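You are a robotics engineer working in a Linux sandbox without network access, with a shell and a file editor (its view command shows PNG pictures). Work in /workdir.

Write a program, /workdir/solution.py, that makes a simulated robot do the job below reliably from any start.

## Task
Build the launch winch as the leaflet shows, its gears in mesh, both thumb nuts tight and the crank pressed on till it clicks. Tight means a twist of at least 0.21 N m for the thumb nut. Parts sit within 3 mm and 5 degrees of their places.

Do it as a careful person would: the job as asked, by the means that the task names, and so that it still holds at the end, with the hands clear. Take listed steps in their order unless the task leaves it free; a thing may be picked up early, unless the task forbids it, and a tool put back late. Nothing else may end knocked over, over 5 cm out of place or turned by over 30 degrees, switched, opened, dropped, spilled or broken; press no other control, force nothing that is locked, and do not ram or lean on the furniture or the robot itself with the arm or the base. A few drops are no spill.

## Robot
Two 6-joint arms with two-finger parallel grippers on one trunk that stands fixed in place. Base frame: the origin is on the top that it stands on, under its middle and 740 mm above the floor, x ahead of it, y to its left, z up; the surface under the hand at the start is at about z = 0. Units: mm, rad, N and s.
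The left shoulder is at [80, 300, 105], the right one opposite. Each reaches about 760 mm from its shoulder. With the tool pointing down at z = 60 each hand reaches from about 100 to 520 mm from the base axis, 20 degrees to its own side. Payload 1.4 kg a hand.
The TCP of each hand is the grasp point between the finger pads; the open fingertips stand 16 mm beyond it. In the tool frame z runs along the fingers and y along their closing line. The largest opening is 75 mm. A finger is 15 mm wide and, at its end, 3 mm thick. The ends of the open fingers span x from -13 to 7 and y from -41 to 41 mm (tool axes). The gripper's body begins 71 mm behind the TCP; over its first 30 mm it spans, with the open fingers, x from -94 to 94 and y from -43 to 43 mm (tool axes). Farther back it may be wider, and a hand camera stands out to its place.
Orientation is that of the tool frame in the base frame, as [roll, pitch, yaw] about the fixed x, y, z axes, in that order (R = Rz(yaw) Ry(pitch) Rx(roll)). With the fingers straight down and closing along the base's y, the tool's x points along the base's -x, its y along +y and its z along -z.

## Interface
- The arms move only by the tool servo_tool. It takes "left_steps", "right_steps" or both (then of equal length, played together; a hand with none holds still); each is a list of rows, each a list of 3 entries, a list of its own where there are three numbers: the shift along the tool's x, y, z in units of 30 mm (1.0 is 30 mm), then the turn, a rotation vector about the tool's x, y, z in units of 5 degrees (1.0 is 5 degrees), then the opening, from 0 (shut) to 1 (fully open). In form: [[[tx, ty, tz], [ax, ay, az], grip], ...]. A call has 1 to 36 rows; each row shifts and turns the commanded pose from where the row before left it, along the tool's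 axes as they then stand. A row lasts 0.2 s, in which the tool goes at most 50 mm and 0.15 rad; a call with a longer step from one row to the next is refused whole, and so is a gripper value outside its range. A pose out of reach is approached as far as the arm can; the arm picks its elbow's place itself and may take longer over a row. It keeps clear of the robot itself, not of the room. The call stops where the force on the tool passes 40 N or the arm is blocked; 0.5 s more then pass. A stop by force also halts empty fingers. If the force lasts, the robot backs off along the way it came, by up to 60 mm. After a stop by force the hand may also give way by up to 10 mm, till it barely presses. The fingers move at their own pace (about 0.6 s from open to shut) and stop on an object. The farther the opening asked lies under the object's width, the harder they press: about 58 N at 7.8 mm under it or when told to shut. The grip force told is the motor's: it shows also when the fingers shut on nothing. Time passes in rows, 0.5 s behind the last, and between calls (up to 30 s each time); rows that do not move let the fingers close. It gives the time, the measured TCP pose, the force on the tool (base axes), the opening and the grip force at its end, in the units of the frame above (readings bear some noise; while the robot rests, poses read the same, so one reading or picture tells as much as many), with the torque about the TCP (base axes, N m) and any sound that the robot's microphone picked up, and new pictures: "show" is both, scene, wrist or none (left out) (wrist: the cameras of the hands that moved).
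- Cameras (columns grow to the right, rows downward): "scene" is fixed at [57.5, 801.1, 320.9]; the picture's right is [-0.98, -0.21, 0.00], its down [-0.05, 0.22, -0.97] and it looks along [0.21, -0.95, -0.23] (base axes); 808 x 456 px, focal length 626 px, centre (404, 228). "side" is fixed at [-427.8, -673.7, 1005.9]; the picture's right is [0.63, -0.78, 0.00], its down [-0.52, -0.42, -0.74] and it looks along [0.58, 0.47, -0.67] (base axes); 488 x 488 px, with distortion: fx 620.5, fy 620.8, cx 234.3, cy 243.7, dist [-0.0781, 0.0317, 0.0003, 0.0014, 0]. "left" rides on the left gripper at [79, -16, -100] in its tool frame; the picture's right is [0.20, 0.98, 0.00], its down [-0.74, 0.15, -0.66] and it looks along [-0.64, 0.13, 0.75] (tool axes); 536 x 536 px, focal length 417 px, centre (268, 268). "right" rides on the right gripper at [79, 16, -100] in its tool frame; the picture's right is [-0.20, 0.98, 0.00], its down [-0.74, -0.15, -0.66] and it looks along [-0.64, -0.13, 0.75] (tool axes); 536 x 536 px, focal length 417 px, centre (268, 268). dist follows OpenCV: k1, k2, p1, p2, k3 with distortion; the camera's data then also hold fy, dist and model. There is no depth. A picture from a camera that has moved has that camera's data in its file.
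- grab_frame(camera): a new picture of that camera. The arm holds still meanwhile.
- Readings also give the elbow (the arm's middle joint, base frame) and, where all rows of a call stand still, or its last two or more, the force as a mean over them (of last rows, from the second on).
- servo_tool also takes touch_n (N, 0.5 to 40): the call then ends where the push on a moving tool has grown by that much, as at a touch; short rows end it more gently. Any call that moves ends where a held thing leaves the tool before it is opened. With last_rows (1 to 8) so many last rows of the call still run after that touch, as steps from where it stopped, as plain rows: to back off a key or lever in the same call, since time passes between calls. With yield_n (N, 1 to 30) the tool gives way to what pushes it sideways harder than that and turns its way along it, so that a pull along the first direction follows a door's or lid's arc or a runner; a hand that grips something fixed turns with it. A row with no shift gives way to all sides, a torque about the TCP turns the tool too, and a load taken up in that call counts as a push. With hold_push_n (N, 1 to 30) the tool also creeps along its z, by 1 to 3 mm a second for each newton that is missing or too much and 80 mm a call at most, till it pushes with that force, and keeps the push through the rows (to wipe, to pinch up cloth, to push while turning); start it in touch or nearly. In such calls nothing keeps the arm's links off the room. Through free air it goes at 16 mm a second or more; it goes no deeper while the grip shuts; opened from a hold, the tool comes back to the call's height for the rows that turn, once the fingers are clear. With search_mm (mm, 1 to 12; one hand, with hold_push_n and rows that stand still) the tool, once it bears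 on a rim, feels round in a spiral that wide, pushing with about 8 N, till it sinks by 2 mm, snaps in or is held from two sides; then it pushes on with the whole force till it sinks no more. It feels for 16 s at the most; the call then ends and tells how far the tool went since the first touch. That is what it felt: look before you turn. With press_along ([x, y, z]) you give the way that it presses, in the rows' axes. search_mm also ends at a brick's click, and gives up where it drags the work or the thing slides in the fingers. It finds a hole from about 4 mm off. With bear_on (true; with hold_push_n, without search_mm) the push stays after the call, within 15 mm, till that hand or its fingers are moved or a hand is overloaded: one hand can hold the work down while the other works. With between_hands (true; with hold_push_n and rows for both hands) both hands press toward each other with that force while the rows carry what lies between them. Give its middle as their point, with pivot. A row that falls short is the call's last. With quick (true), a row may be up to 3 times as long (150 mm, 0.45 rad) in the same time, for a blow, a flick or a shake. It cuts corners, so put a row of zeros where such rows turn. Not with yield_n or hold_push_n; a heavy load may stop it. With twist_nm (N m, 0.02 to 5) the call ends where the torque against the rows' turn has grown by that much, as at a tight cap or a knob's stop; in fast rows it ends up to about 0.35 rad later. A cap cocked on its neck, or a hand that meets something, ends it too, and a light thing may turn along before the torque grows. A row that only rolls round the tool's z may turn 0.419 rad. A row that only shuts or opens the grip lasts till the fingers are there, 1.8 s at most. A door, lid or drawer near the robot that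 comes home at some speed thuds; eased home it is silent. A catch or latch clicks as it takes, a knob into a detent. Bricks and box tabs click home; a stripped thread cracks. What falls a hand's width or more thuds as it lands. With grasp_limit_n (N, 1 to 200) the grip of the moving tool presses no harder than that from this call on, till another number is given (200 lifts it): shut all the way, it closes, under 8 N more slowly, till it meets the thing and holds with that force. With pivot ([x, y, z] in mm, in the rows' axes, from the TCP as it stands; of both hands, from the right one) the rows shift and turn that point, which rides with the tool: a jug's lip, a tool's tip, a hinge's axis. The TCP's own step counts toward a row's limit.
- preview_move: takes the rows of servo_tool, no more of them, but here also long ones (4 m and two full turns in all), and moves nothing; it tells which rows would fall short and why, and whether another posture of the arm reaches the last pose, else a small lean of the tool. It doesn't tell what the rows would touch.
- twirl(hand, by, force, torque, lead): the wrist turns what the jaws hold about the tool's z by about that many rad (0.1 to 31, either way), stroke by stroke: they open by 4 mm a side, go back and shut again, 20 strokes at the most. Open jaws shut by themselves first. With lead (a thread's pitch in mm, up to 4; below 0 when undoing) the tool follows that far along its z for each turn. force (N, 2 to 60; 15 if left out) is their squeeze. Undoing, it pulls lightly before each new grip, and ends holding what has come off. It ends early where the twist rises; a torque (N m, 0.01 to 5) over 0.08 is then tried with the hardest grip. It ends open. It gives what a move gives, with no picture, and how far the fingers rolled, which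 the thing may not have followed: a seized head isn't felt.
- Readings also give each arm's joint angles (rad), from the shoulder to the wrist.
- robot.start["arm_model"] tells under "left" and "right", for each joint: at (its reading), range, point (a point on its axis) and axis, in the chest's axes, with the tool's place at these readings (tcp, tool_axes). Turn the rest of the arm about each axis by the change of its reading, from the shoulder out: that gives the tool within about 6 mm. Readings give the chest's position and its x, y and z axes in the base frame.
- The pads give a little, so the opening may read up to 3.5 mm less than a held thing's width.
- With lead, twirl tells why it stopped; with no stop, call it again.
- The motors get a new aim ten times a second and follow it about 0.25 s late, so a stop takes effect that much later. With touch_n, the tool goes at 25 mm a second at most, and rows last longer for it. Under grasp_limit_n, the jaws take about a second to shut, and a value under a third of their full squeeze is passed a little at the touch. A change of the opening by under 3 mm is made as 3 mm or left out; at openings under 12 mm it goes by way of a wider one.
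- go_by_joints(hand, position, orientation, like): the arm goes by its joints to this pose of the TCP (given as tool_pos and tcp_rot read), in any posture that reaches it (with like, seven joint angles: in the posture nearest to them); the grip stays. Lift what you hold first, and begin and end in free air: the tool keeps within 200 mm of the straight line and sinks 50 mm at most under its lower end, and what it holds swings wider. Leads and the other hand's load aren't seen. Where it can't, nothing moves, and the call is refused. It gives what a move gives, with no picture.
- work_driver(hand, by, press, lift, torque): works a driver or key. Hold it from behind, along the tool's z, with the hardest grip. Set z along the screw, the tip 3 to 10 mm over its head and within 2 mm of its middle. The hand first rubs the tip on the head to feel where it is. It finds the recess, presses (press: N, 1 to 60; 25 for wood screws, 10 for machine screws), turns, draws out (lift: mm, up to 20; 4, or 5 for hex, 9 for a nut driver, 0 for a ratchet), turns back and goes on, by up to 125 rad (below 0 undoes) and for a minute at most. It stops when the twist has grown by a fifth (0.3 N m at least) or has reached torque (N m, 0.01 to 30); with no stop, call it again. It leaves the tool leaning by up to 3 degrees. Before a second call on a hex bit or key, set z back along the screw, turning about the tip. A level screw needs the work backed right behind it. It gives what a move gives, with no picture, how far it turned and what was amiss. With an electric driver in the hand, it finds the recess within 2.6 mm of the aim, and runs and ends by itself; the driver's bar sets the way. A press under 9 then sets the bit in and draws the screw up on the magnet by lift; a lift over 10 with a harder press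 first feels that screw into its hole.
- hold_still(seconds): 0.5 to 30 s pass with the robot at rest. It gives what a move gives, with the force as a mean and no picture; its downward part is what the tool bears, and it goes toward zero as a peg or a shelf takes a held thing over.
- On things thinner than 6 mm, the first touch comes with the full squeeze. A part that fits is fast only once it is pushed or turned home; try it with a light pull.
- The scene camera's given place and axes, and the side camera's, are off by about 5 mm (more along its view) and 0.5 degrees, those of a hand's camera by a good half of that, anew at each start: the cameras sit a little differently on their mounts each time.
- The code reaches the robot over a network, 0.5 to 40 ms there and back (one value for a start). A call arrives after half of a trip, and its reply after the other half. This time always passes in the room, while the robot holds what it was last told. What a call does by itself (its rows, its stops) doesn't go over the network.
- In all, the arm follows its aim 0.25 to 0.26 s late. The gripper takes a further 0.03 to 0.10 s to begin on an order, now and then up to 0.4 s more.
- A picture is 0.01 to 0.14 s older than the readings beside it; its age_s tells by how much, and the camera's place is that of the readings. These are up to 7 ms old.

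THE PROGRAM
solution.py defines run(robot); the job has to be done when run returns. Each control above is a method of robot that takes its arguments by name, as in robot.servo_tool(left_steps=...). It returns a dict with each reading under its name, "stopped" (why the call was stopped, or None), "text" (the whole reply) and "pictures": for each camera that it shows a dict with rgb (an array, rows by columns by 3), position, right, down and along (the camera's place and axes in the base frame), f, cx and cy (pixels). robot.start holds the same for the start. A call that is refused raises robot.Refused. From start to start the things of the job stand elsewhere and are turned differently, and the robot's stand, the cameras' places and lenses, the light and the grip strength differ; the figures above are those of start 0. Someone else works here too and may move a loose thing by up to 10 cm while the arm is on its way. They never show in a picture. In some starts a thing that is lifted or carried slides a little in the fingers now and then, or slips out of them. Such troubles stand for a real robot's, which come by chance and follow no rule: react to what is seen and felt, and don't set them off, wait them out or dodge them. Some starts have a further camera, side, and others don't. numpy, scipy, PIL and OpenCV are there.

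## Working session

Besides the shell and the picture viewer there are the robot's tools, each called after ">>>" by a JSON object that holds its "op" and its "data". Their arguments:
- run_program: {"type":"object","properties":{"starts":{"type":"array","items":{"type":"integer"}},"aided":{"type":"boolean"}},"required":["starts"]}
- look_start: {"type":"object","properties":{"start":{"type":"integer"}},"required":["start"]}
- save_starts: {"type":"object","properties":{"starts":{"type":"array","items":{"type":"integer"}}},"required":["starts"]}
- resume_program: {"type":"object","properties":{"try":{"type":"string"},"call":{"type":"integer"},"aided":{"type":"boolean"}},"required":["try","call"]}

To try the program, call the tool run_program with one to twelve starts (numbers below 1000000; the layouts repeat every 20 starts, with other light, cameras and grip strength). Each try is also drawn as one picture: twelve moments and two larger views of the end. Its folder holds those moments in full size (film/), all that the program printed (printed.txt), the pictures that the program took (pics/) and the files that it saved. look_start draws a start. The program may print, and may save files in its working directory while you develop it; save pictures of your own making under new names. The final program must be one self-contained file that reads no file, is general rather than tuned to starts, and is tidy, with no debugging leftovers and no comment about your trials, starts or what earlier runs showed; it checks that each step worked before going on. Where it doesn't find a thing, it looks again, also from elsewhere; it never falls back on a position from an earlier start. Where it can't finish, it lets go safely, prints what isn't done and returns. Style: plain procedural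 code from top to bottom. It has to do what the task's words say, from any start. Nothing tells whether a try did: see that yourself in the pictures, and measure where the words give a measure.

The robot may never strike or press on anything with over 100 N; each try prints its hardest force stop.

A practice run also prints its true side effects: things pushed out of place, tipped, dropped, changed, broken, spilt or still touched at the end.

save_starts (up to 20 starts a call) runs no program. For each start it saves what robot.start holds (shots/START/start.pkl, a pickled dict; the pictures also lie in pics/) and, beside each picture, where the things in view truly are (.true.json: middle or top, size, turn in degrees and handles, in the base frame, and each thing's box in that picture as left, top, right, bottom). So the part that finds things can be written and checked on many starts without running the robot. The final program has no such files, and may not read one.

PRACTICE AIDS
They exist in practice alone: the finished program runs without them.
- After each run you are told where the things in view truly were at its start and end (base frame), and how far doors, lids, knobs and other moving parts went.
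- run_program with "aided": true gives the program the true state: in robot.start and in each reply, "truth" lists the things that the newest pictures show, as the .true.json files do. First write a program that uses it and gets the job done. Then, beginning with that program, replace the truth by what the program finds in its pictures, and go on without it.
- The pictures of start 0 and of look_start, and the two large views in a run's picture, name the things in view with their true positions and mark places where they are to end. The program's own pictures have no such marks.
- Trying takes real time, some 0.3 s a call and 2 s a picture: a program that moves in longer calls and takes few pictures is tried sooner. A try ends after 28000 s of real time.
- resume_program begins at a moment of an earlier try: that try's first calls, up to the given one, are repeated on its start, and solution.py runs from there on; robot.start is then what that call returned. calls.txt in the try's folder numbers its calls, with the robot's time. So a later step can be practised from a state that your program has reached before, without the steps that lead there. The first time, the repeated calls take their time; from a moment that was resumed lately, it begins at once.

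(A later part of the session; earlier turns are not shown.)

```bash
cd /workdir && ls -la . src runs && wc -l src/*.py dev.py t1.py
```

```text
.:
total 148348
drwxr-xr-x  8 agent agent     4096 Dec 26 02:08 .
drwxr-xr-x 22 root  root      4096 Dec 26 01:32 ..
-rw-r--r--  1 agent agent 75902465 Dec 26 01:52 V.pkl
-rw-r--r--  1 agent agent 75905031 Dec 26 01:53 V2.pkl
-rw-r--r--  1 agent agent     5695 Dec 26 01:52 cal.py
-rw-r--r--  1 agent agent     2626 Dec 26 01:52 cal2.py
-rw-r--r--  1 agent agent     1663 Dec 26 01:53 cal3.py
-rw-r--r--  1 agent agent     1245 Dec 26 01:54 cal4.py
-rw-r--r--  1 agent agent     3573 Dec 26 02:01 cal5.py
-rw-r--r--  1 agent agent     3585 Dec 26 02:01 cal6.py
-rw-r--r--  1 agent agent     1360 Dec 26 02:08 dev.py
-rw-r--r--  1 agent agent     2786 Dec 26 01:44 exp1.py
-rw-r--r--  1 agent agent     3092 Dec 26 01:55 exp2.py
-rw-r--r--  1 agent agent     2553 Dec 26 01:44 kin.py
-rw-r--r--  1 agent agent      713 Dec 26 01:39 mont.py
drwxr-xr-x  2 agent agent     4096 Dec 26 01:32 pics
drwxr-xr-x  7 agent agent     4096 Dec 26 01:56 runs
drwxr-xr-x 22 agent agent     4096 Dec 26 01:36 shots
-rw-r--r--  1 agent agent     5645 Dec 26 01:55 solution.py
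drwxr-xr-x  2 agent agent     4096 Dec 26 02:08 src
drwxr-xr-x  3 agent agent     4096 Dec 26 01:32 start0
-rw-r--r--  1 agent agent     1529 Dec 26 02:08 t1.py
drwxr-xr-x  2 agent agent     4096 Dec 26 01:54 v

runs:
total 28
drwxr-xr-x 7 agent agent 4096 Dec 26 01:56 .
drwxr-xr-x 8 agent agent 4096 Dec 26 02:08 ..
drwxr-xr-x 4 agent agent 4096 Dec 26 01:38 002_start0
drwxr-xr-x 4 agent agent 4096 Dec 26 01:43 003_start0
drwxr-xr-x 4 agent agent 4096 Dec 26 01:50 004_start0
drwxr-xr-x 4 agent agent 4096 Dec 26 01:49 004_start12
drwxr-xr-x 4 agent agent 4096 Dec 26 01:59 005_start0

src:
total 40
drwxr-xr-x 2 agent agent  4096 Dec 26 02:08 .
drwxr-xr-x 8 agent agent  4096 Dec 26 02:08 ..
-rw-r--r-- 1 agent agent  2324 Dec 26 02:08 a_base.py
-rw-r--r-- 1 agent agent  8178 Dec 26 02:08 b_shapes.py
-rw-r--r-- 1 agent agent  4899 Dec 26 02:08 c_arm.py
-rw-r--r-- 1 agent agent 11232 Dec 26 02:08 d_vision.py
   99 src/a_base.py
  163 src/b_shapes.py
  110 src/c_arm.py
  234 src/d_vision.py
   21 dev.py
   27 t1.py
  654 total
```

```bash
cd /workdir && cat src/a_base.py src/b_shapes.py
```

```text
"""Builds the launch winch with two soft arms, guided by the hand cameras.

The arms' readings are some degrees off, so every picture of the board also
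corrects a model of the arm. Parts are found by colour and outline, measured
again in the fingers, and fitted with a light push. Units: mm, rad, N.
"""
from types import SimpleNamespace

import cv2
import numpy as np
from scipy.spatial.transform import Rotation

HANDS = ('right', 'left')
SIDE = {'right': -1.0, 'left': 1.0}
X, Y, Z = np.eye(3)
DOWN = np.diag([-1.0, 1.0, -1.0, 1.0])
DEG = np.pi / 180

world = SimpleNamespace()


class Trouble(Exception):
    """A step did not work."""


# ---------------------------------------------------------------- poses

def pose(position=(0, 0, 0), turn=(0, 0, 0)):
    """A 4 x 4 pose from a position and a rotation vector."""
    T = np.eye(4)
    T[:3, :3] = cv2.Rodrigues(np.array(turn, float))[0]
    T[:3, 3] = position
    return T


def spin(axis, angle):
    return pose(turn=np.asarray(axis) * angle)


def inverse(T):
    return np.linalg.inv(T)


def carry(T, points):
    return np.asarray(points, float) @ T[:3, :3].T + T[:3, 3]


def turn_of(T):
    return Rotation.from_matrix(T[:3, :3]).as_rotvec()


def offset(A, B):
    """The shift and turn that lead from pose A to pose B, in A's axes."""
    D = inverse(A) @ B
    return np.r_[D[:3, 3], turn_of(D)]


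def nudged(T, step):
    return T @ pose(step[:3], step[3:])


def shifted(T, shift):
    return pose(shift) @ T


def turned_about(T, point, turn):
    return pose(point, turn) @ pose(-np.asarray(point)) @ T


def between(A, B, share):
    return nudged(A, offset(A, B) * share)


def unit(v):
    return v / (np.linalg.norm(v, axis=-1, keepdims=True) + 1e-12)


def angle_between(a, b):
    return np.arccos(np.clip(unit(a) @ unit(b), -1, 1))


def aligned(T, axis):
    """T turned about its origin, the shortest way, till its z is that axis."""
    return turned_about(T, T[:3, 3], unit(np.cross(T[:3, 2], axis)) * angle_between(T[:3, 2], axis))


def wrapped(angle, period=2 * np.pi):
    return (angle + period / 2) % period - period / 2


def heading(v):
    return np.arctan2(v[1], v[0])


def tool_turn(yaw, lean):
    """Fingers down, the camera looking toward yaw, the tips leaning ahead."""
    return spin(Z, yaw) @ spin(Y, -lean) @ DOWN


# ---------------------------------------------------------------- the kit

def prism(radius, low, high, at=(0, 0), half=(0, 0), teeth=0, rims='tb', step=2.0):
    """An upright cylinder, gear or rounded slab; rims tells which of its edges show."""
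    return SimpleNamespace(radius=radius, low=low, high=high, at=np.array(at, float),
                           half=np.array(half, float), teeth=teeth, rims=rims, step=step)


def ring(radius, height, at=(0, 0), half=(0, 0), step=2.0):
    """A line on a surface, such as a hole's rim."""
    return prism(radius, height, height, at, half, rims='t', step=step)


BOARD_TOP, PLATE_TOP, POST_TOP, STUD_TOP = 9.0, 27.0, 73.0, 93.0
BOARD_MIDDLE, BOARD_HALF = np.array([35.0, 0.0]), np.array([150.0, 320.0])
HOLES = (57.0, 17.0, -23.0, -63.0)
POSTS = (105.0, -105.0)
RACK = [(-60.0, y) for y in (178.0, 214.0, 250.0)]
RACK_TOP = 22.0
TOOTH_DEPTH = 4.4
KNOB = 23.0

SHAPES = {
    'board': [prism(1, 0, BOARD_TOP, BOARD_MIDDLE, BOARD_HALF - 1, rims=''),
              ring(1, BOARD_TOP, BOARD_MIDDLE, BOARD_HALF - 4, step=10),
              prism(8, BOARD_TOP, PLATE_TOP - 0.3, half=(28, 112), rims='t', step=5),
              ring(12.2, PLATE_TOP, (0, HOLES[0])), ring(8.7, PLATE_TOP, (0, HOLES[0])),
              ring(12.9, PLATE_TOP, (0, HOLES[3])), ring(10.0, PLATE_TOP, (0, HOLES[3])),
              *[ring(5.0, PLATE_TOP - 1, (0, y), step=3) for y in HOLES],
              *[prism(8, PLATE_TOP, POST_TOP, (0, y), rims='t', step=3) for y in POSTS],
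              *[prism(3.9, POST_TOP, STUD_TOP - 1, (0, y), rims='') for y in POSTS],
              prism(3, BOARD_TOP, RACK_TOP, (-60, 232), (10, 67), rims='t', step=5),
              *[prism(0.5, BOARD_TOP, 19, (123, y), (19.5, 4.5), rims='') for y in (85, -85)],
              prism(4.5, BOARD_TOP, 20, (150, 205), rims='t')],
    'axle': [prism(5, 1.5, 68.5, rims='t'), ring(3.5, 70), ring(3.5, 0)],
    'pinion': [prism(5, 1.5, 14, rims=''), ring(3.5, 0), prism(14, 14, 22, teeth=12), prism(8, 22, 59, rims='t'),
               prism(5, 59, 82.5, rims='t'), ring(3.5, 84)],
    'short spacer': [prism(9, 0.3, 8.7), ring(5.5, 9)],
    'tall spacer': [prism(9, 0.3, 17.7), ring(5.5, 18)],
    'blue gear': [prism(30, 0, 8, teeth=28), prism(14, 8, 17, teeth=12, rims='t'), prism(8, 17, 44.6, rims='t'),
                  ring(5.5, 45)],
    'green gear': [prism(30, 0, 8, teeth=28), prism(14, 8, 17, teeth=12, rims='t'), prism(8, 17, 35.6, rims='t'),
                   ring(5.5, 36)],
    'drum': [prism(30, 0, 8, teeth=28), prism(16.5, 8, 24.5, rims='b'), prism(20.5, 24.5, 27), ring(5.5, 27)],
    'bridge': [prism(13, 0.5, 7.5, half=(0, 105), step=4),
               *[ring(5.0, 7, (0, y)) for y in HOLES], *[ring(4.0, 7, (0, y)) for y in POSTS],
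               ring(9.6, 8, (0, HOLES[0])), ring(9.6, 8, (0, HOLES[3]))],
    'nut': [prism(8, 0, 4, rims='b'), prism(14, 4.5, 13.5), ring(4, 14)],
    'crank': [prism(11, 0.5, 17.5), ring(5.5, 0), prism(1, 13, 18, (19, 0), (10, 4.5)),
              prism(7, 21, 36, (KNOB, 0), rims=''), ring(4, 39, (KNOB, 0))],
}


def tooth_radius(p, angle):
    """A gear's radius at this angle; a tooth points along its x."""
    from_tooth = np.abs(wrapped(angle * p.teeth)) / np.pi
    return p.radius - TOOTH_DEPTH * np.clip((from_tooth - 0.13) / 0.52, 0, 1)


def side_distance(p, xy, toothed=False):
    """How far these points lie outside a prism's outline."""
    x, y = xy[..., 0] - p.at[0], xy[..., 1] - p.at[1]
    radius = tooth_radius(p, np.arctan2(y, x)) if toothed and p.teeth else p.radius
    dx, dy = np.abs(x) - p.half[0], np.abs(y) - p.half[1]
    return np.hypot(np.maximum(dx, 0), np.maximum(dy, 0)) + np.minimum(np.maximum(dx, dy), 0) - radius


def solids(kind):
    return [p for p in SHAPES[kind] if p.high > p.low]


def distance_to(kind, T, points):
    """How far these points lie outside a thing."""
    local = carry(inverse(T), points)
    nearest = np.full(local.shape[:-1], np.inf)
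    for p in solids(kind):
        side = side_distance(p, local)
        end = np.maximum(p.low - local[..., 2], local[..., 2] - p.high)
        outside = np.hypot(np.maximum(side, 0), np.maximum(end, 0))
        nearest = np.minimum(nearest, outside + np.minimum(np.maximum(side, end), 0))
    return nearest


def outline(p):
    """A prism's outline as a closed polygon, counter-clockwise."""
    if p.teeth:
        angle = (np.arange(p.teeth)[:, None] + np.array([-0.325, -0.065, 0.065, 0.325])).ravel() * 2 * np.pi / p.teeth
        return p.at + tooth_radius(p, angle)[:, None] * np.c_[np.cos(angle), np.sin(angle)]
    angle = (np.arange(64) + 0.5) * np.pi / 32
    way = np.c_[np.cos(angle), np.sin(angle)]
    return p.at + p.radius * way + np.sign(way) * p.half


def rim_samples(p):
    """Points along a prism's outline and the outline's direction there."""
    corners = outline(p)
    sides = np.roll(corners, -1, 0) - corners
    if p.teeth:
        flank = np.tile([0, 0, 2, 2], p.teeth) + 4 * np.repeat(np.arange(p.teeth), 4)
        share = np.tile([0.3, 0.75, 0.25, 0.7], p.teeth)
        return corners[flank] + share[:, None] * sides[flank], unit(sides[flank])
    ends = np.cumsum(np.linalg.norm(sides, axis=1))
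    count = max(10, int(ends[-1] / p.step))
    way = (np.arange(count) + 0.5) * ends[-1] / count
    index = np.searchsorted(ends, way)
    along = unit(sides[index])
    return corners[index] + sides[index] - along * (ends[index] - way)[:, None], along


def at_height(xy, height):
    return np.c_[xy, np.full(len(xy), float(height))]


def edges_of(kind, T, eye):
    """Points on a thing's rims and flanks as seen from the eye, with their directions, in its own axes."""
    eye = carry(inverse(T), eye)
    points, ways = [], []
    for p in SHAPES[kind]:
        xy, along = rim_samples(p)
        for rim, height in (('t', p.high), ('b', p.low)):
            if rim in p.rims:
                points.append(at_height(xy, height))
                ways.append(at_height(along, 0))
        reach = np.linalg.norm(eye[:2] - p.at)
        if p.high - p.low > 3 and not p.teeth and not p.half.any() and reach > 2 * p.radius:
            heights = np.arange(p.low + 1, p.high - 0.9, p.step)
            for angle in heading(eye[:2] - p.at) + np.array([1, -1]) * np.arccos(p.radius / reach):
                spot = p.at + p.radius * np.array([np.cos(angle), np.sin(angle)])
                points.append(np.c_[np.tile(spot, (len(heights), 1)), heights])
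                ways.append(np.tile(Z, (len(heights), 1)))
    return np.vstack(points), np.vstack(ways)


def hidden_by(kind, T, eye, points, margin):
    """Which points the thing hides from the eye, were it thicker by the margin."""
    back = inverse(T)
    start = carry(back, points)
    ray = carry(back, eye) - start
    rise = np.where(np.abs(ray[:, 2]) < 1e-6, 1e-6, ray[:, 2])
    clear = (0.8 + 3 * max(margin, 0)) / np.linalg.norm(ray, axis=1)
    hidden = np.zeros(len(start), bool)
    for p in solids(kind):
        a, b = (p.low + 0.1 - start[:, 2]) / rise, (p.high - 0.1 - start[:, 2]) / rise
        first, last = np.maximum(np.minimum(a, b), clear), np.minimum(np.maximum(a, b), 1)
        closest = ((p.at - start[:, :2]) * ray[:, :2]).sum(1) / ((ray[:, :2] ** 2).sum(1) + 1e-9)
        shares = np.c_[np.linspace(first, last, 5).T, np.clip(closest, first, last)]
        depth = side_distance(p, start[:, None, :2] + shares[..., None] * ray[:, None, :2], True).min(1)
        hidden |= (first < last) & (depth < margin)
    return hidden


# A finger's corners in tool axes, y counted from its gripping face.
FINGER = {name: np.array(corner) for name, corner in dict(
    tip_near=(6.4, 0, 14.7), tip_far=(-5.0, 0.1, 15.0), tip_back=(6.0, 2.8, 14.8), knuckle=(5.9, 7.5, -12.0),
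    back=(6.2, 22.3, -48.0), pad_far=(-17.6, 0.1, 1.1), flank_far=(-52.6, 2.5, -37.5), root_near=(7.0, 3.3, -66.0),
    root_back=(6.5, 26.0, -66.0), root_far=(-78.0, 4.0, -66.0), root_far_back=(-78.0, 22.0, -66.0)).items()}
RAIL, SLIDER = np.array([4.8, 0, -72.9]), np.array([11.2, 0, -66.7])


def finger_corners(names, side, opening):
    return (np.array([FINGER[name] for name in names]) + [0, opening / 2, 0]) * [1, side, 1]
```

```bash
cd /workdir && cat src/c_arm.py src/d_vision.py
```

```text
# ---------------------------------------------------------------- the arms

JOINTS = [0, 1, 3, 4, 5, 6]
SAG = np.array([0, -0.5, -0.5, -2.0, -3.5, 0]) * DEG
ARM_DOUBT = np.r_[np.array([0.7, 1.0, 1.0, 2.0, 2.0, 2.5]) * DEG, np.array([0.01, 0.8, 0.8, 1.2, 1.5, 0.3]) * DEG,
                  [0.3, 0.3, 0.6], np.full(3, 0.2 * DEG), [0.5, 0.5, 0.5]]
JOINT_NOISE = np.array([0.06, 0.05, 0.05, 0.07, 0.1, 0.12]) * DEG
ARM_STATES = len(ARM_DOUBT)


def read_tool(hand, reply=None):
    reply = reply or world.reply
    return pose(reply[hand + '_tool_pos'], Rotation.from_euler('xyz', reply[hand + '_tcp_rot']).as_rotvec())


def axes_pose(axes, position):
    return pose(position, Rotation.from_matrix(np.array(axes).T).as_rotvec())


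def make_arm(start, hand):
    """The arm's chain, from the model that the robot gives."""
    model = start['arm_model'][hand]
    chest = axes_pose(start['chest axes'], start['chest position'])
    arm = SimpleNamespace(hand=hand, at=np.array(model['at'])[JOINTS], limits=np.array(model['range'])[JOINTS],
                          points=carry(chest, np.array(model['point'])[JOINTS]),
                          axes=unit(np.array(model['axis'])[JOINTS] @ chest[:3, :3].T),
                          tool=chest @ axes_pose(model['tool_axes'], model['tcp']), held=None, grip=1.0)
    base, shoulder, elbow, wrist, cross, roll = arm.points
    centre = cross + arm.axes[4] * ((roll - cross) @ arm.axes[4])
    arm.centre = carry(inverse(arm.tool), centre)
    arm.shoulder = np.array([np.linalg.norm((shoulder - base)[:2]), shoulder[2]])
    arm.lengths = np.linalg.norm([elbow - shoulder, wrist - elbow, centre - wrist], axis=1)
    arm.signs = np.sign(np.sum(arm.axes * [Z, Y, Y, Y, X, Z], axis=1))
    arm.zero = arm.at - arm.signs * link_angles(arm, arm.tool[None])[0]
    picture = start['pictures'][hand]
    camera = axes_pose([picture['right'], picture['down'], picture['along']], picture['position'])
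    arm.mount = inverse(read_tool(hand, start)) @ camera
    arm.states = slice(HANDS.index(hand) * ARM_STATES, (HANDS.index(hand) + 1) * ARM_STATES)
    return arm


def link_angles(arm, tools):
    """The angles between the links for these tool poses; nan where they are out of reach."""
    centre = tools[:, :3, :3] @ arm.centre + tools[:, :3, 3] - arm.points[0] * [1, 1, 0]
    swing = np.arctan2(centre[:, 1], centre[:, 0])
    R = Rotation.from_rotvec(-swing[:, None] * Z).as_matrix() @ tools[:, :3, :3] @ DOWN[:3, :3]
    pitch, tip = np.arctan2(R[:, 0, 2], R[:, 2, 2]), -np.arcsin(np.clip(R[:, 1, 2], -1, 1))
    roll = np.arctan2(R[:, 1, 0], R[:, 1, 1])
    upper, fore, hand = arm.lengths
    out = np.hypot(centre[:, 0], centre[:, 1]) + hand * np.sin(pitch) - arm.shoulder[0]
    up = centre[:, 2] + hand * np.cos(pitch) - arm.shoulder[1]
    cosine = (out ** 2 + up ** 2 - upper ** 2 - fore ** 2) / (2 * upper * fore)
    bend = np.arccos(np.where(np.abs(cosine) < 1, cosine, np.nan))
    lift = np.arctan2(out, up) - np.arctan2(fore * np.sin(bend), upper + fore * np.cos(bend))
    return np.c_[swing, lift, bend, pitch - lift - bend, tip, roll]


def joints_for(arm, tools):
    return arm.zero + arm.signs * link_angles(arm, np.reshape(tools, (-1, 4, 4)))


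def chain(arm, joints):
    """The tool's pose, and each joint's point and axis, at these joint angles."""
    T, points, axes = np.eye(4), [], []
    for point, axis, angle in zip(arm.points, arm.axes, joints - arm.at):
        points.append(carry(T, point))
        axes.append(T[:3, :3] @ axis)
        T = T @ turned_about(np.eye(4), point, axis * angle)
    return T @ arm.tool, np.array(points), np.array(axes)


def joint_errors(arm, joints, state):
    """By how much the joints truly differ from their readings: offsets, and sag under the hand's weight."""
    T, points, axes = chain(arm, joints)
    levers = np.cross(axes, carry(T, [-30, 0, -130]) - points)[:, 2] / 300
    return state[:6] + (SAG + state[6:12]) * levers


def true_tool(arm, joints, state=None):
    state = world.state[arm.states] if state is None else state
    return shifted(chain(arm, joints + joint_errors(arm, joints, state))[0], state[18:21])


def joint_readings_for(arm, tool):
    """What the joints read when the tool truly has this pose."""
    state = world.state[arm.states]
    joints = joints_for(arm, shifted(tool, -state[18:21]))[0]
    if np.isnan(joints).any():
        raise Trouble('out of reach')
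    return joints - joint_errors(arm, joints - state[:6], state)


def joints_now(arm):
    return joints_for(arm, read_tool(arm.hand))[0]


def tool_now(arm):
    return true_tool(arm, joints_now(arm))


def camera_mount(arm, state=None):
    state = world.state[arm.states] if state is None else state
    return nudged(arm.mount, state[12:18])


def board_pose(state=None):
    x, y, z, yaw = (world.state if state is None else state)[-4:]
    return pose((x, y, z), Z * yaw)


# ---------------------------------------------------------------- pictures

def project(view, camera, points):
    local = carry(inverse(camera), points)
    return local[..., :2] / np.maximum(local[..., 2:], 1.0) * view.focal + view.centre


def ray_through(view, pixel):
    return view.camera[:3, :3] @ np.r_[(np.asarray(pixel) - view.centre) / view.focal, 1.0]


def on_level(view, pixel, height):
    """Where a pixel's ray meets a level plane."""
    ray, eye = ray_through(view, pixel), view.camera[:3, 3]
    return eye + ray * (height - eye[2]) / min(ray[2], -1e-3)


def fill(mask, pixels, value=1):
    cv2.fillPoly(mask, [np.round(np.clip(pixels, -4000, 4000) * 8).astype(np.int32)], value, shift=3)


def hull(pixels):
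    return cv2.convexHull(np.float32(pixels))[:, 0]


def hand_mask(view, arm, opening):
    """Where the hand itself is in its camera's picture."""
    mask = np.zeros(view.size, np.uint8)
    mount = camera_mount(arm)
    tip = ('tip_near', 'tip_far', 'tip_back', 'knuckle', 'pad_far', 'flank_far', 'root_near')
    root = ('knuckle', 'back', 'flank_far', 'root_near', 'root_back', 'root_far', 'root_far_back')
    for side in (1, -1):
        for names in (tip, root):
            fill(mask, hull(project(view, mount, finger_corners(names, side, opening))))
    body = [SLIDER + (x, y, z) for x in (0, 15) for y in (-60, 60) for z in (0, -28)]
    fill(mask, hull(project(view, mount, body)))
    return cv2.dilate(mask, np.ones((7, 7), np.uint8)) > 0


def make_view(arm, picture):
    """A picture, readied for measuring, with the camera's pose as the arm's model has it."""
    rgb = np.float32(picture['rgb'])
    view = SimpleNamespace(arm=arm, size=rgb.shape[:2], focal=picture['f'], joints=joints_now(arm),
                           centre=np.array([picture['cx'], picture['cy']]) - 0.5,
                           opening=world.reply[arm.hand + '_grip_width'], rgb=cv2.GaussianBlur(rgb, (0, 0), 0.8),
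                           tones=cv2.GaussianBlur(np.sqrt(rgb + 4), (0, 0), 0.6))
    place_view(view)
    return view


def place_view(view):
    view.camera = true_tool(view.arm, view.joints) @ camera_mount(view.arm)
    view.mask = hand_mask(view, view.arm, view.opening)


def sample(image, pixels):
    return cv2.remap(image, np.float32(pixels), None, cv2.INTER_LINEAR, borderMode=cv2.BORDER_REPLICATE)


def in_sight(view, pixels):
    spots = np.clip(np.round(pixels), 0, np.array(view.size[::-1]) - 1).astype(int)
    return (np.abs(pixels - view.centre) < view.centre - 4).all(-1) & ~view.mask[spots[..., 1], spots[..., 0]]


def pixels_and_normals(view, camera, points, ways):
    pixels = project(view, camera, points)
    along = unit(project(view, camera, points + 0.1 * ways) - pixels)
    return pixels, along[:, ::-1] * [-1, 1]


def nearest_edges(view, pixels, normals, reach):
    """For each pixel, how far along its normal the likeliest edge lies, and how strong it is."""
    steps = np.arange(-reach - 1, reach + 1.01, 0.5)
    line = pixels[:, None] + steps[None, :, None] * normals[:, None]
    along = (normals[:, ::-1] * [1, -1])[:, None]
    profile = sum(sample(view.tones, line + k * along) for k in (-1, 0, 1)) / 3
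    slope = np.linalg.norm(profile[:, 2:] - profile[:, :-2], axis=2)
    steps = steps[2:-2]
    peaks = (slope[:, 1:-1] >= slope[:, :-2]) & (slope[:, 1:-1] > slope[:, 2:])
    merit = slope[:, 1:-1] * peaks * np.exp(-0.8 * (steps / reach) ** 2)
    best, rows = merit.argmax(1), np.arange(len(pixels))
    before, top, after = (slope[rows, best + k] for k in range(3))
    fine = np.clip(0.25 * (before - after) / np.minimum(before - 2 * top + after, -1e-6), -0.3, 0.3)
    return steps[best] + fine, top * peaks.any(1)


def edge_score(view, pixels, normals, shifts):
    """How well edges show at these pixels, for each shift of them all."""
    spots = pixels[None] + shifts[:, None]
    step = np.linalg.norm(sample(view.tones, spots + normals) - sample(view.tones, spots - normals), axis=2)
    return np.minimum(step, 1.5).mean(1)


def grid(reach, step):
    steps = np.arange(-reach, reach + 1e-6, step)
    return np.stack(np.meshgrid(steps, steps), -1).reshape(-1, 2)


def fit_edges(sights, start, doubt, reaches, centre=None):
    """Moves a pose till the edges that ride on it lie on the pictures' edges.

    sights(T) lists (view, camera, points, directions), the last two in T's axes. doubt is the
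    covariance of the pose round its centre. Gives the pose, its covariance and the share of edges found.
    """
    centre = start if centre is None else centre
    T, belief, found = start, np.linalg.inv(doubt), 0.0
    information = belief
    for reach in reaches:
        seen = [sight for sight in sights(T) if len(sight[2])]
        if not seen:
            return T, doubt, 0.0
        slopes, gaps, strengths = [], [], []
        for view, camera, points, ways in seen:
            pixels, normals = pixels_and_normals(view, inverse(T) @ camera, points, ways)
            gap, strength = nearest_edges(view, pixels, normals, reach)
            moved = [project(view, inverse(nudged(T, step)) @ camera, points) for step in np.eye(6) * 1e-4]
            slopes.append((((np.array(moved) - pixels) * normals).sum(2) / 1e-4).T)
            gaps.append(gap)
            strengths.append(strength)
        slopes, gaps, strengths = np.vstack(slopes), np.concatenate(gaps), np.concatenate(strengths)
        trust = np.clip((strengths - 0.15) / 0.7, 0, 1) / max(1.0, reach / 3) ** 2
        step, home = np.zeros(6), offset(T, centre)
        for scale in (reach, reach / 2, reach / 3, reach / 4):
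            weights = trust / (1 + ((gaps - slopes @ step) / max(scale, 0.5)) ** 2) ** 2
            information = belief + slopes.T @ (slopes * weights[:, None])
            step = np.linalg.solve(information, slopes.T @ (weights * gaps) + belief @ home)
        T = nudged(T, step)
        found = np.mean((np.abs(gaps - slopes @ step) < 1.0) & (strengths > 0.25))
    return T, np.linalg.inv(information), found


def things_in(view, but=None):
    """Kind and pose of all that is known to be about."""
    things = [('board', board_pose())] if world.board_found else []
    things += [(part.kind, part.pose) for part in world.parts if part.pose is not None and part is not but]
    held = view.arm.held
    if held and held.part is not but:
        things.append((held.part.kind, view.camera @ inverse(camera_mount(view.arm)) @ held.pose))
    return things


def visible_edges(view, camera, kind, T, others):
    """Those edges of a thing that the camera should see, in the thing's axes."""
    eye = camera[:3, 3]
    points, ways = edges_of(kind, T, eye)
    keep = in_sight(view, project(view, camera, carry(T, points)))
    points, ways = points[keep], ways[keep]
    for other, at, margin in [(kind, T, -0.15)] + [(other, at, 0.7) for other, at in others]:
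        if len(points):
            keep = ~hidden_by(other, at, eye, carry(T, points), margin)
            points, ways = points[keep], ways[keep]
    return points, ways


def calibrate_mount(arm, views):
    """Finds how the camera sits on the hand, from the outline of the open fingers."""
    def gripper_edges(view):
        inward = -SIDE[arm.hand]
        lines = [(RAIL + inward * 9 * Y, RAIL + inward * 30 * Y, 10), (SLIDER - inward * 12 * Y, SLIDER - inward * 2 * Y, 6)]
        for side in (1, -1):
            for a, b, count in (('tip_back', 'knuckle', 14), ('knuckle', 'back', 14), ('tip_near', 'tip_far', 6),
                                ('tip_far', 'pad_far', 10), ('pad_far', 'flank_far', 14), ('tip_near', 'tip_back', 2)):
                lines.append((*finger_corners((a, b), side, view.opening), count))
        points = np.vstack([np.linspace(0.9 * a + 0.1 * b, 0.1 * a + 0.9 * b, count) for a, b, count in lines])
        ways = np.vstack([np.tile(unit(b - a), (count, 1)) for a, b, count in lines])
        keep = (np.abs(project(view, arm.mount, points) - view.centre) < view.centre - 20).all(1)
        return points[keep], ways[keep]

    def sights(T):
        return [(view, np.eye(4), *gripper_edges(view)) for view in views]

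    edges = [gripper_edges(view) for view in views]
    trials = []
    for step in [(x, y, z) for x, y in grid(7, 1) for z in (-8, -4, 0, 4, 8)]:
        mount = arm.mount @ pose(step)
        trials.append((sum(edge_score(view, *pixels_and_normals(view, mount, *edge), np.zeros((1, 2)))[0]
                           for view, edge in zip(views[:2], edges)), step))
    start, centre = inverse(arm.mount @ pose(max(trials)[1])), inverse(arm.mount)
    doubt = np.diag(np.r_[np.full(3, 3.0), np.full(3, 0.25 * DEG)] ** 2)
    T, _, found = fit_edges(sights, start, doubt, (8, 6, 4, 3, 2, 2), centre)
    arm.mount = inverse(T)
    return found


def board_in_camera(view, state, joints):
    arm = view.arm
    return inverse(true_tool(arm, joints, state[arm.states]) @ camera_mount(arm, state[arm.states])) @ board_pose(state)


def register(view, start=None):
    """Measures the camera's pose against the board and corrects the arm's model with it (a Kalman step)."""
    place_view(view)
    expected = board_in_camera(view, world.state, view.joints)
    by_state = np.zeros((6, len(world.state)))
    for i in [*range(len(world.state))[view.arm.states], -4, -3, -2, -1]:
        state = world.state.copy()
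        state[i] += 1e-4
        by_state[:, i] = offset(expected, board_in_camera(view, state, view.joints)) / 1e-4
    by_joint = np.array([offset(expected, board_in_camera(view, world.state, view.joints + step))
                         for step in np.diag(JOINT_NOISE)]).T
    doubt = by_state @ world.doubt @ by_state.T + by_joint @ by_joint.T + np.diag([0.02] * 3 + [2e-7] * 3)
    board, things = board_pose(), things_in(view)[1:]

    def sights(T):
        return [(view, np.eye(4), *visible_edges(view, board @ inverse(T), 'board', board, things))]

    start = expected if start is None else start
    points, ways = sights(start)[0][2:]
    if len(points) < 12:
        return 0.0
    pixels, normals = pixels_and_normals(view, inverse(start), points, ways)
    spread = np.array([project(view, inverse(nudged(start, step)), points) - pixels
                       for step in np.linalg.cholesky(doubt).T])
    reach = min(3 * np.median(np.sqrt((spread ** 2).sum((0, 2)))), 70)
    reaches = (reach if reach > 4 else 4, 3, 2, 2)
    if reach > 7:
        if np.sum(points[:, 2] > RACK_TOP + 1) < 100:
            return 0.0
        shifts = grid(reach, 2)
        shift = shifts[edge_score(view, pixels, normals, shifts).argmax()]
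        before, after = (np.r_[(pixels.mean(0) + s - view.centre) / view.focal, 1] for s in (0, shift))
        start = pose(turn=np.cross(unit(before), unit(after))) @ start
        reaches = (10, 8, 6, 5, 4, 3, 2, 2)
    T, left, found = fit_edges(sights, start, doubt, reaches, expected)
    change = offset(expected, T)
    if found < 0.5 or change @ np.linalg.solve(doubt, change) > 60:
        return 0.0
    gain = world.doubt @ by_state.T @ np.linalg.inv(doubt)
    world.state = world.state + gain @ change
    world.doubt = world.doubt - gain @ (doubt - left) @ gain.T
    view.camera = board_pose() @ inverse(T)
    return found
```

```bash
cd /workdir && cat dev.py t1.py mont.py; cat exp2.py
```

```text
import glob,pickle,os,json,time
for _f in sorted(glob.glob('/workdir/src/[a-y]*.py')): exec(compile(open(_f).read(),_f,'exec'))
np.set_printoptions(suppress=True,linewidth=200,precision=2)
def init(start,board=None):
    world.reply=start;world.parts=[];world.board_found=board is not None
    world.state=np.zeros(2*ARM_STATES+4);world.doubt=np.diag(np.r_[ARM_DOUBT,ARM_DOUBT,30,30,.5,5*DEG]**2)
    if board is not None: world.state[-4:-2]=board
    world.arms={h:make_arm(start,h) for h in HANDS}
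def overlay(view,items,s=2,crop=None,rot=True,raw=None):
    im=cv2.resize(np.uint8(np.clip(view.tones**2-4,0,255))[:,:,::-1],None,fx=s,fy=s,interpolation=cv2.INTER_CUBIC)
    for kind,T in items:
        P,W=visible_edges(view,view.camera,kind,T,[o for o in items if o[1] is not T])
        for x,y in (project(view,view.camera,carry(T,P))+.5)*s-.5:
            cv2.circle(im,(int(x*8),int(y*8)),7,(255,0,255) if 'green' in kind else (0,255,0),-1,cv2.LINE_AA,3)
    if crop is not None:
        c=(project(view,view.camera,np.array(crop[0],float))+.5)*s;im=cv2.getRectSubPix(im,(crop[1],crop[1]),tuple(c))
    return np.ascontiguousarray(im[::-1,::-1]) if rot else im
def tile(ims,cols,name='v/a.png'):
    ims=list(ims)
    while len(ims)%cols: ims.append(ims[0]*0)
    cv2.imwrite(name,np.vstack([np.hstack(ims[i:i+cols]) for i in range(0,len(ims),cols)]))
from dev import *
import sys
out={}
for runs in(['004_start0','005_start0'],['004_start12']):
    log=[]
    for run in runs:
        s,l=pickle.load(open(f'runs/{run}/log.pkl','rb'));log+=[(run,i)+x for i,x in enumerate(l)]
    init(s,(285,-60));world.doubt[-4:,-4:]=np.diag([.01,.01,.01,1e-8])
    V=[]
    for run,i,tag,h,T,r in log:
        if h not in r['pictures']:continue
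        world.reply=r;v=make_view(world.arms[h],r['pictures'][h]);v.tag=tag;v.id=(run,i);v.truth=r['truth'];V.append(v)
    for h in HANDS:
        a=world.arms[h];m0=a.mount;f=calibrate_mount(a,[v for v in V if v.arm is a][:3]);print(h,f,offset(m0,a.mount)/[1,1,1,DEG,DEG,DEG])
    world.parts=[SimpleNamespace(kind='bridge',pose=pose((408,-60,19)))]
    for k in range(2):
      E=[]
      for v in V:
        place_view(v);c0=v.camera;t=time.time();f=register(v);pt=[0,-40,200];e=carry(v.camera,pt)-carry(c0,pt)
        if f:E.append(np.r_[e,offset(c0,v.camera)[3:]/DEG])
        if k==0 and (v.id[1]%6==0 or not f) and v.tag!='finger':print(v.id,v.tag,v.arm.hand,round(f,2),e,offset(c0,v.camera)[3:]/DEG,round(time.time()-t,2))
      print('rms',np.sqrt((np.array(E)[3:]**2).mean(0)),len(E),len(V))
      for h in HANDS:
        x=world.state[world.arms[h].states];print(h,x[:6]/DEG,(x[6:12]+SAG)/DEG,x[12:15],x[15:18]/DEG,x[18:])
    out[runs[0]]=(world.state,world.arms,V)
    if runs[0]=='004_start0':tile([overlay(V[k],[('board',board_pose()),('bridge',world.parts[0].pose)]) for k in(17,59)],2)
pickle.dump(out,open('/tmp/views.pkl','wb'))
import sys,cv2,numpy as np
# mont.py out cols scale rot files...
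out,cols,sc,rot=sys.argv[1],int(sys.argv[2]),float(sys.argv[3]),int(sys.argv[4])
ims=[]
for f in sys.argv[5:]:
    m=cv2.imread(f)
    if rot: m=np.ascontiguousarray(m[::-1,::-1])
    m=cv2.resize(m,None,fx=sc,fy=sc,interpolation=cv2.INTER_CUBIC if sc>1 else cv2.INTER_AREA)
    cv2.putText(m,f.split('/')[-1][:-4],(3,14),0,0.45,(0,255,255),1)
    ims.append(m)
H=max(m.shape[0] for m in ims);W=max(m.shape[1] for m in ims)
ims=[cv2.copyMakeBorder(m,0,H-m.shape[0],0,W-m.shape[1],0) for m in ims]
while len(ims)%cols: ims.append(np.zeros_like(ims[0]))
cv2.imwrite(out,np.vstack([np.hstack(ims[r*cols:r*cols+cols]) for r in range(len(ims)//cols)]))
def run(robot):
    r = robot.start
    arms = {h: make_arm(r, h) for h in ('left', 'right')}
    X = {h: inv(tool(r, h)) @ campose(r['pictures'][h]) for h in arms}
    home = {h: tool(r, h) for h in arms}
    log = []
    def go(h, T, g=1.0, show='none', tag='', still=2):
        nonlocal r
        rows = rows_to(tool(r, h), T, g) + [[[0,0,0],[0,0,0],g]]*still
        for i in range(0, len(rows), 36):
            r = robot.servo_tool(**{h+'_steps': rows[i:i+36]}, show=show if i+36 >= len(rows) else 'none')
        if show != 'none': log.append((tag, h, T, r))
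        E = inv(T) @ tool(r, h)
        if np.abs(E[:3,3]).max() > 7 or r['stopped']: print(tag, T[:3,3].round(), E[:3,3].round(1), r['stopped'], r['text'].split('\n')[0])
    def view(h, P, yaw, pitch, dist, px=(268, 200), zmin=115):
        R = ori(yaw, pitch)
        d = np.array([(px[0]-268)/417.2, (px[1]-268)/417.2, 1]); d *= dist/np.linalg.norm(d)
        T = mk(R, np.array(P)-R @ app(X[h], d))
        if T[2,3] < zmin or margin(arms[h], ik(arms[h], T)) < 0.05 or T[0,3] > 460 or np.hypot(T[0,3]-60, abs(T[1,3])-300) < 165: return None
        return T
    def visit(h, T, tag):
        M = tool(r, h); M[2,3] = max(M[2,3], 115); go(h, M, still=0)
        M = T.copy(); M[2,3] = max(M[2,3], 115); go(h, M, still=0)
        go(h, T, show='wrist', tag=tag)
    for h, sg in (('right', 1), ('left', -1)):
        T = mk(ori(-sg*40, 0), [280, -sg*420, 130]) if sg < 0 else mk(ori(0, 0), [400, -330, 110])
        for g in (1, .8, .6, .4, .2, 0): go(h, T, g, 'wrist', 'finger', 5)
        go(h, home[h])
    for h, name, P, low, vs in (
        ('right', 'blue', [438,-292,30], 70, [(0,0),(0,35),(50,20)]),
        ('right', 'nut', [407,-364,16], 45, [(-10,0),(-10,40)]),
        ('right', 'short', [279,-307,14], 50, [(-70,0),(-80,30)]),
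        ('right', 'tall', [236,-255,18], 55, [(80,0),(-70,20)]),
        ('right', 'red', [300,-240,22], 60, [(20,0),(60,35)]),
        ('left', 'green', [374,253,27], 60, [(0,0),(0,40)]),
        ('left', 'crank', [430,119,19], 50, [(-25,0),(-25,35),(-90,20),(40,10),(-120,0),(70,30)]),
        ('left', 'pinion', [226,253,51], 115, [(-70,10),(60,10),(-100,30)]),
        ('left', 'axle', [225,190,44], 110, [(-40,0),(-40,25),(30,20)])):
        if h == 'left' and name == 'green':
            M = tool(r, 'right'); M[2,3] = 120; go('right', M); go('right', home['right'])
        for yaw, pitch in vs:
            for dist in range(140, 300, 10):
                T = view(h, P, yaw, pitch, dist, zmin=low, px=(268, 200))
                if T is None: T = view(h, P, yaw, pitch, dist, zmin=low, px=(268, 130))
                if T is not None:
                    visit(h, T, name); break
    M = tool(r, 'left'); M[2,3] = 130; go('left', M)
    go('right', mk(ori(0, 0), [300, -130, 130]), show='both', tag='other')
    go('left', mk(ori(-85, 45), [300, 130, 190]), show='wrist', tag='other')
    go('right', mk(ori(90, 0), [300, -130, 130]))
    go('left', mk(ori(-85, 45), [300, 130, 190]), show='wrist', tag='other')
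    pickle.dump((robot.start, log), open('log.pkl', 'wb'))
```

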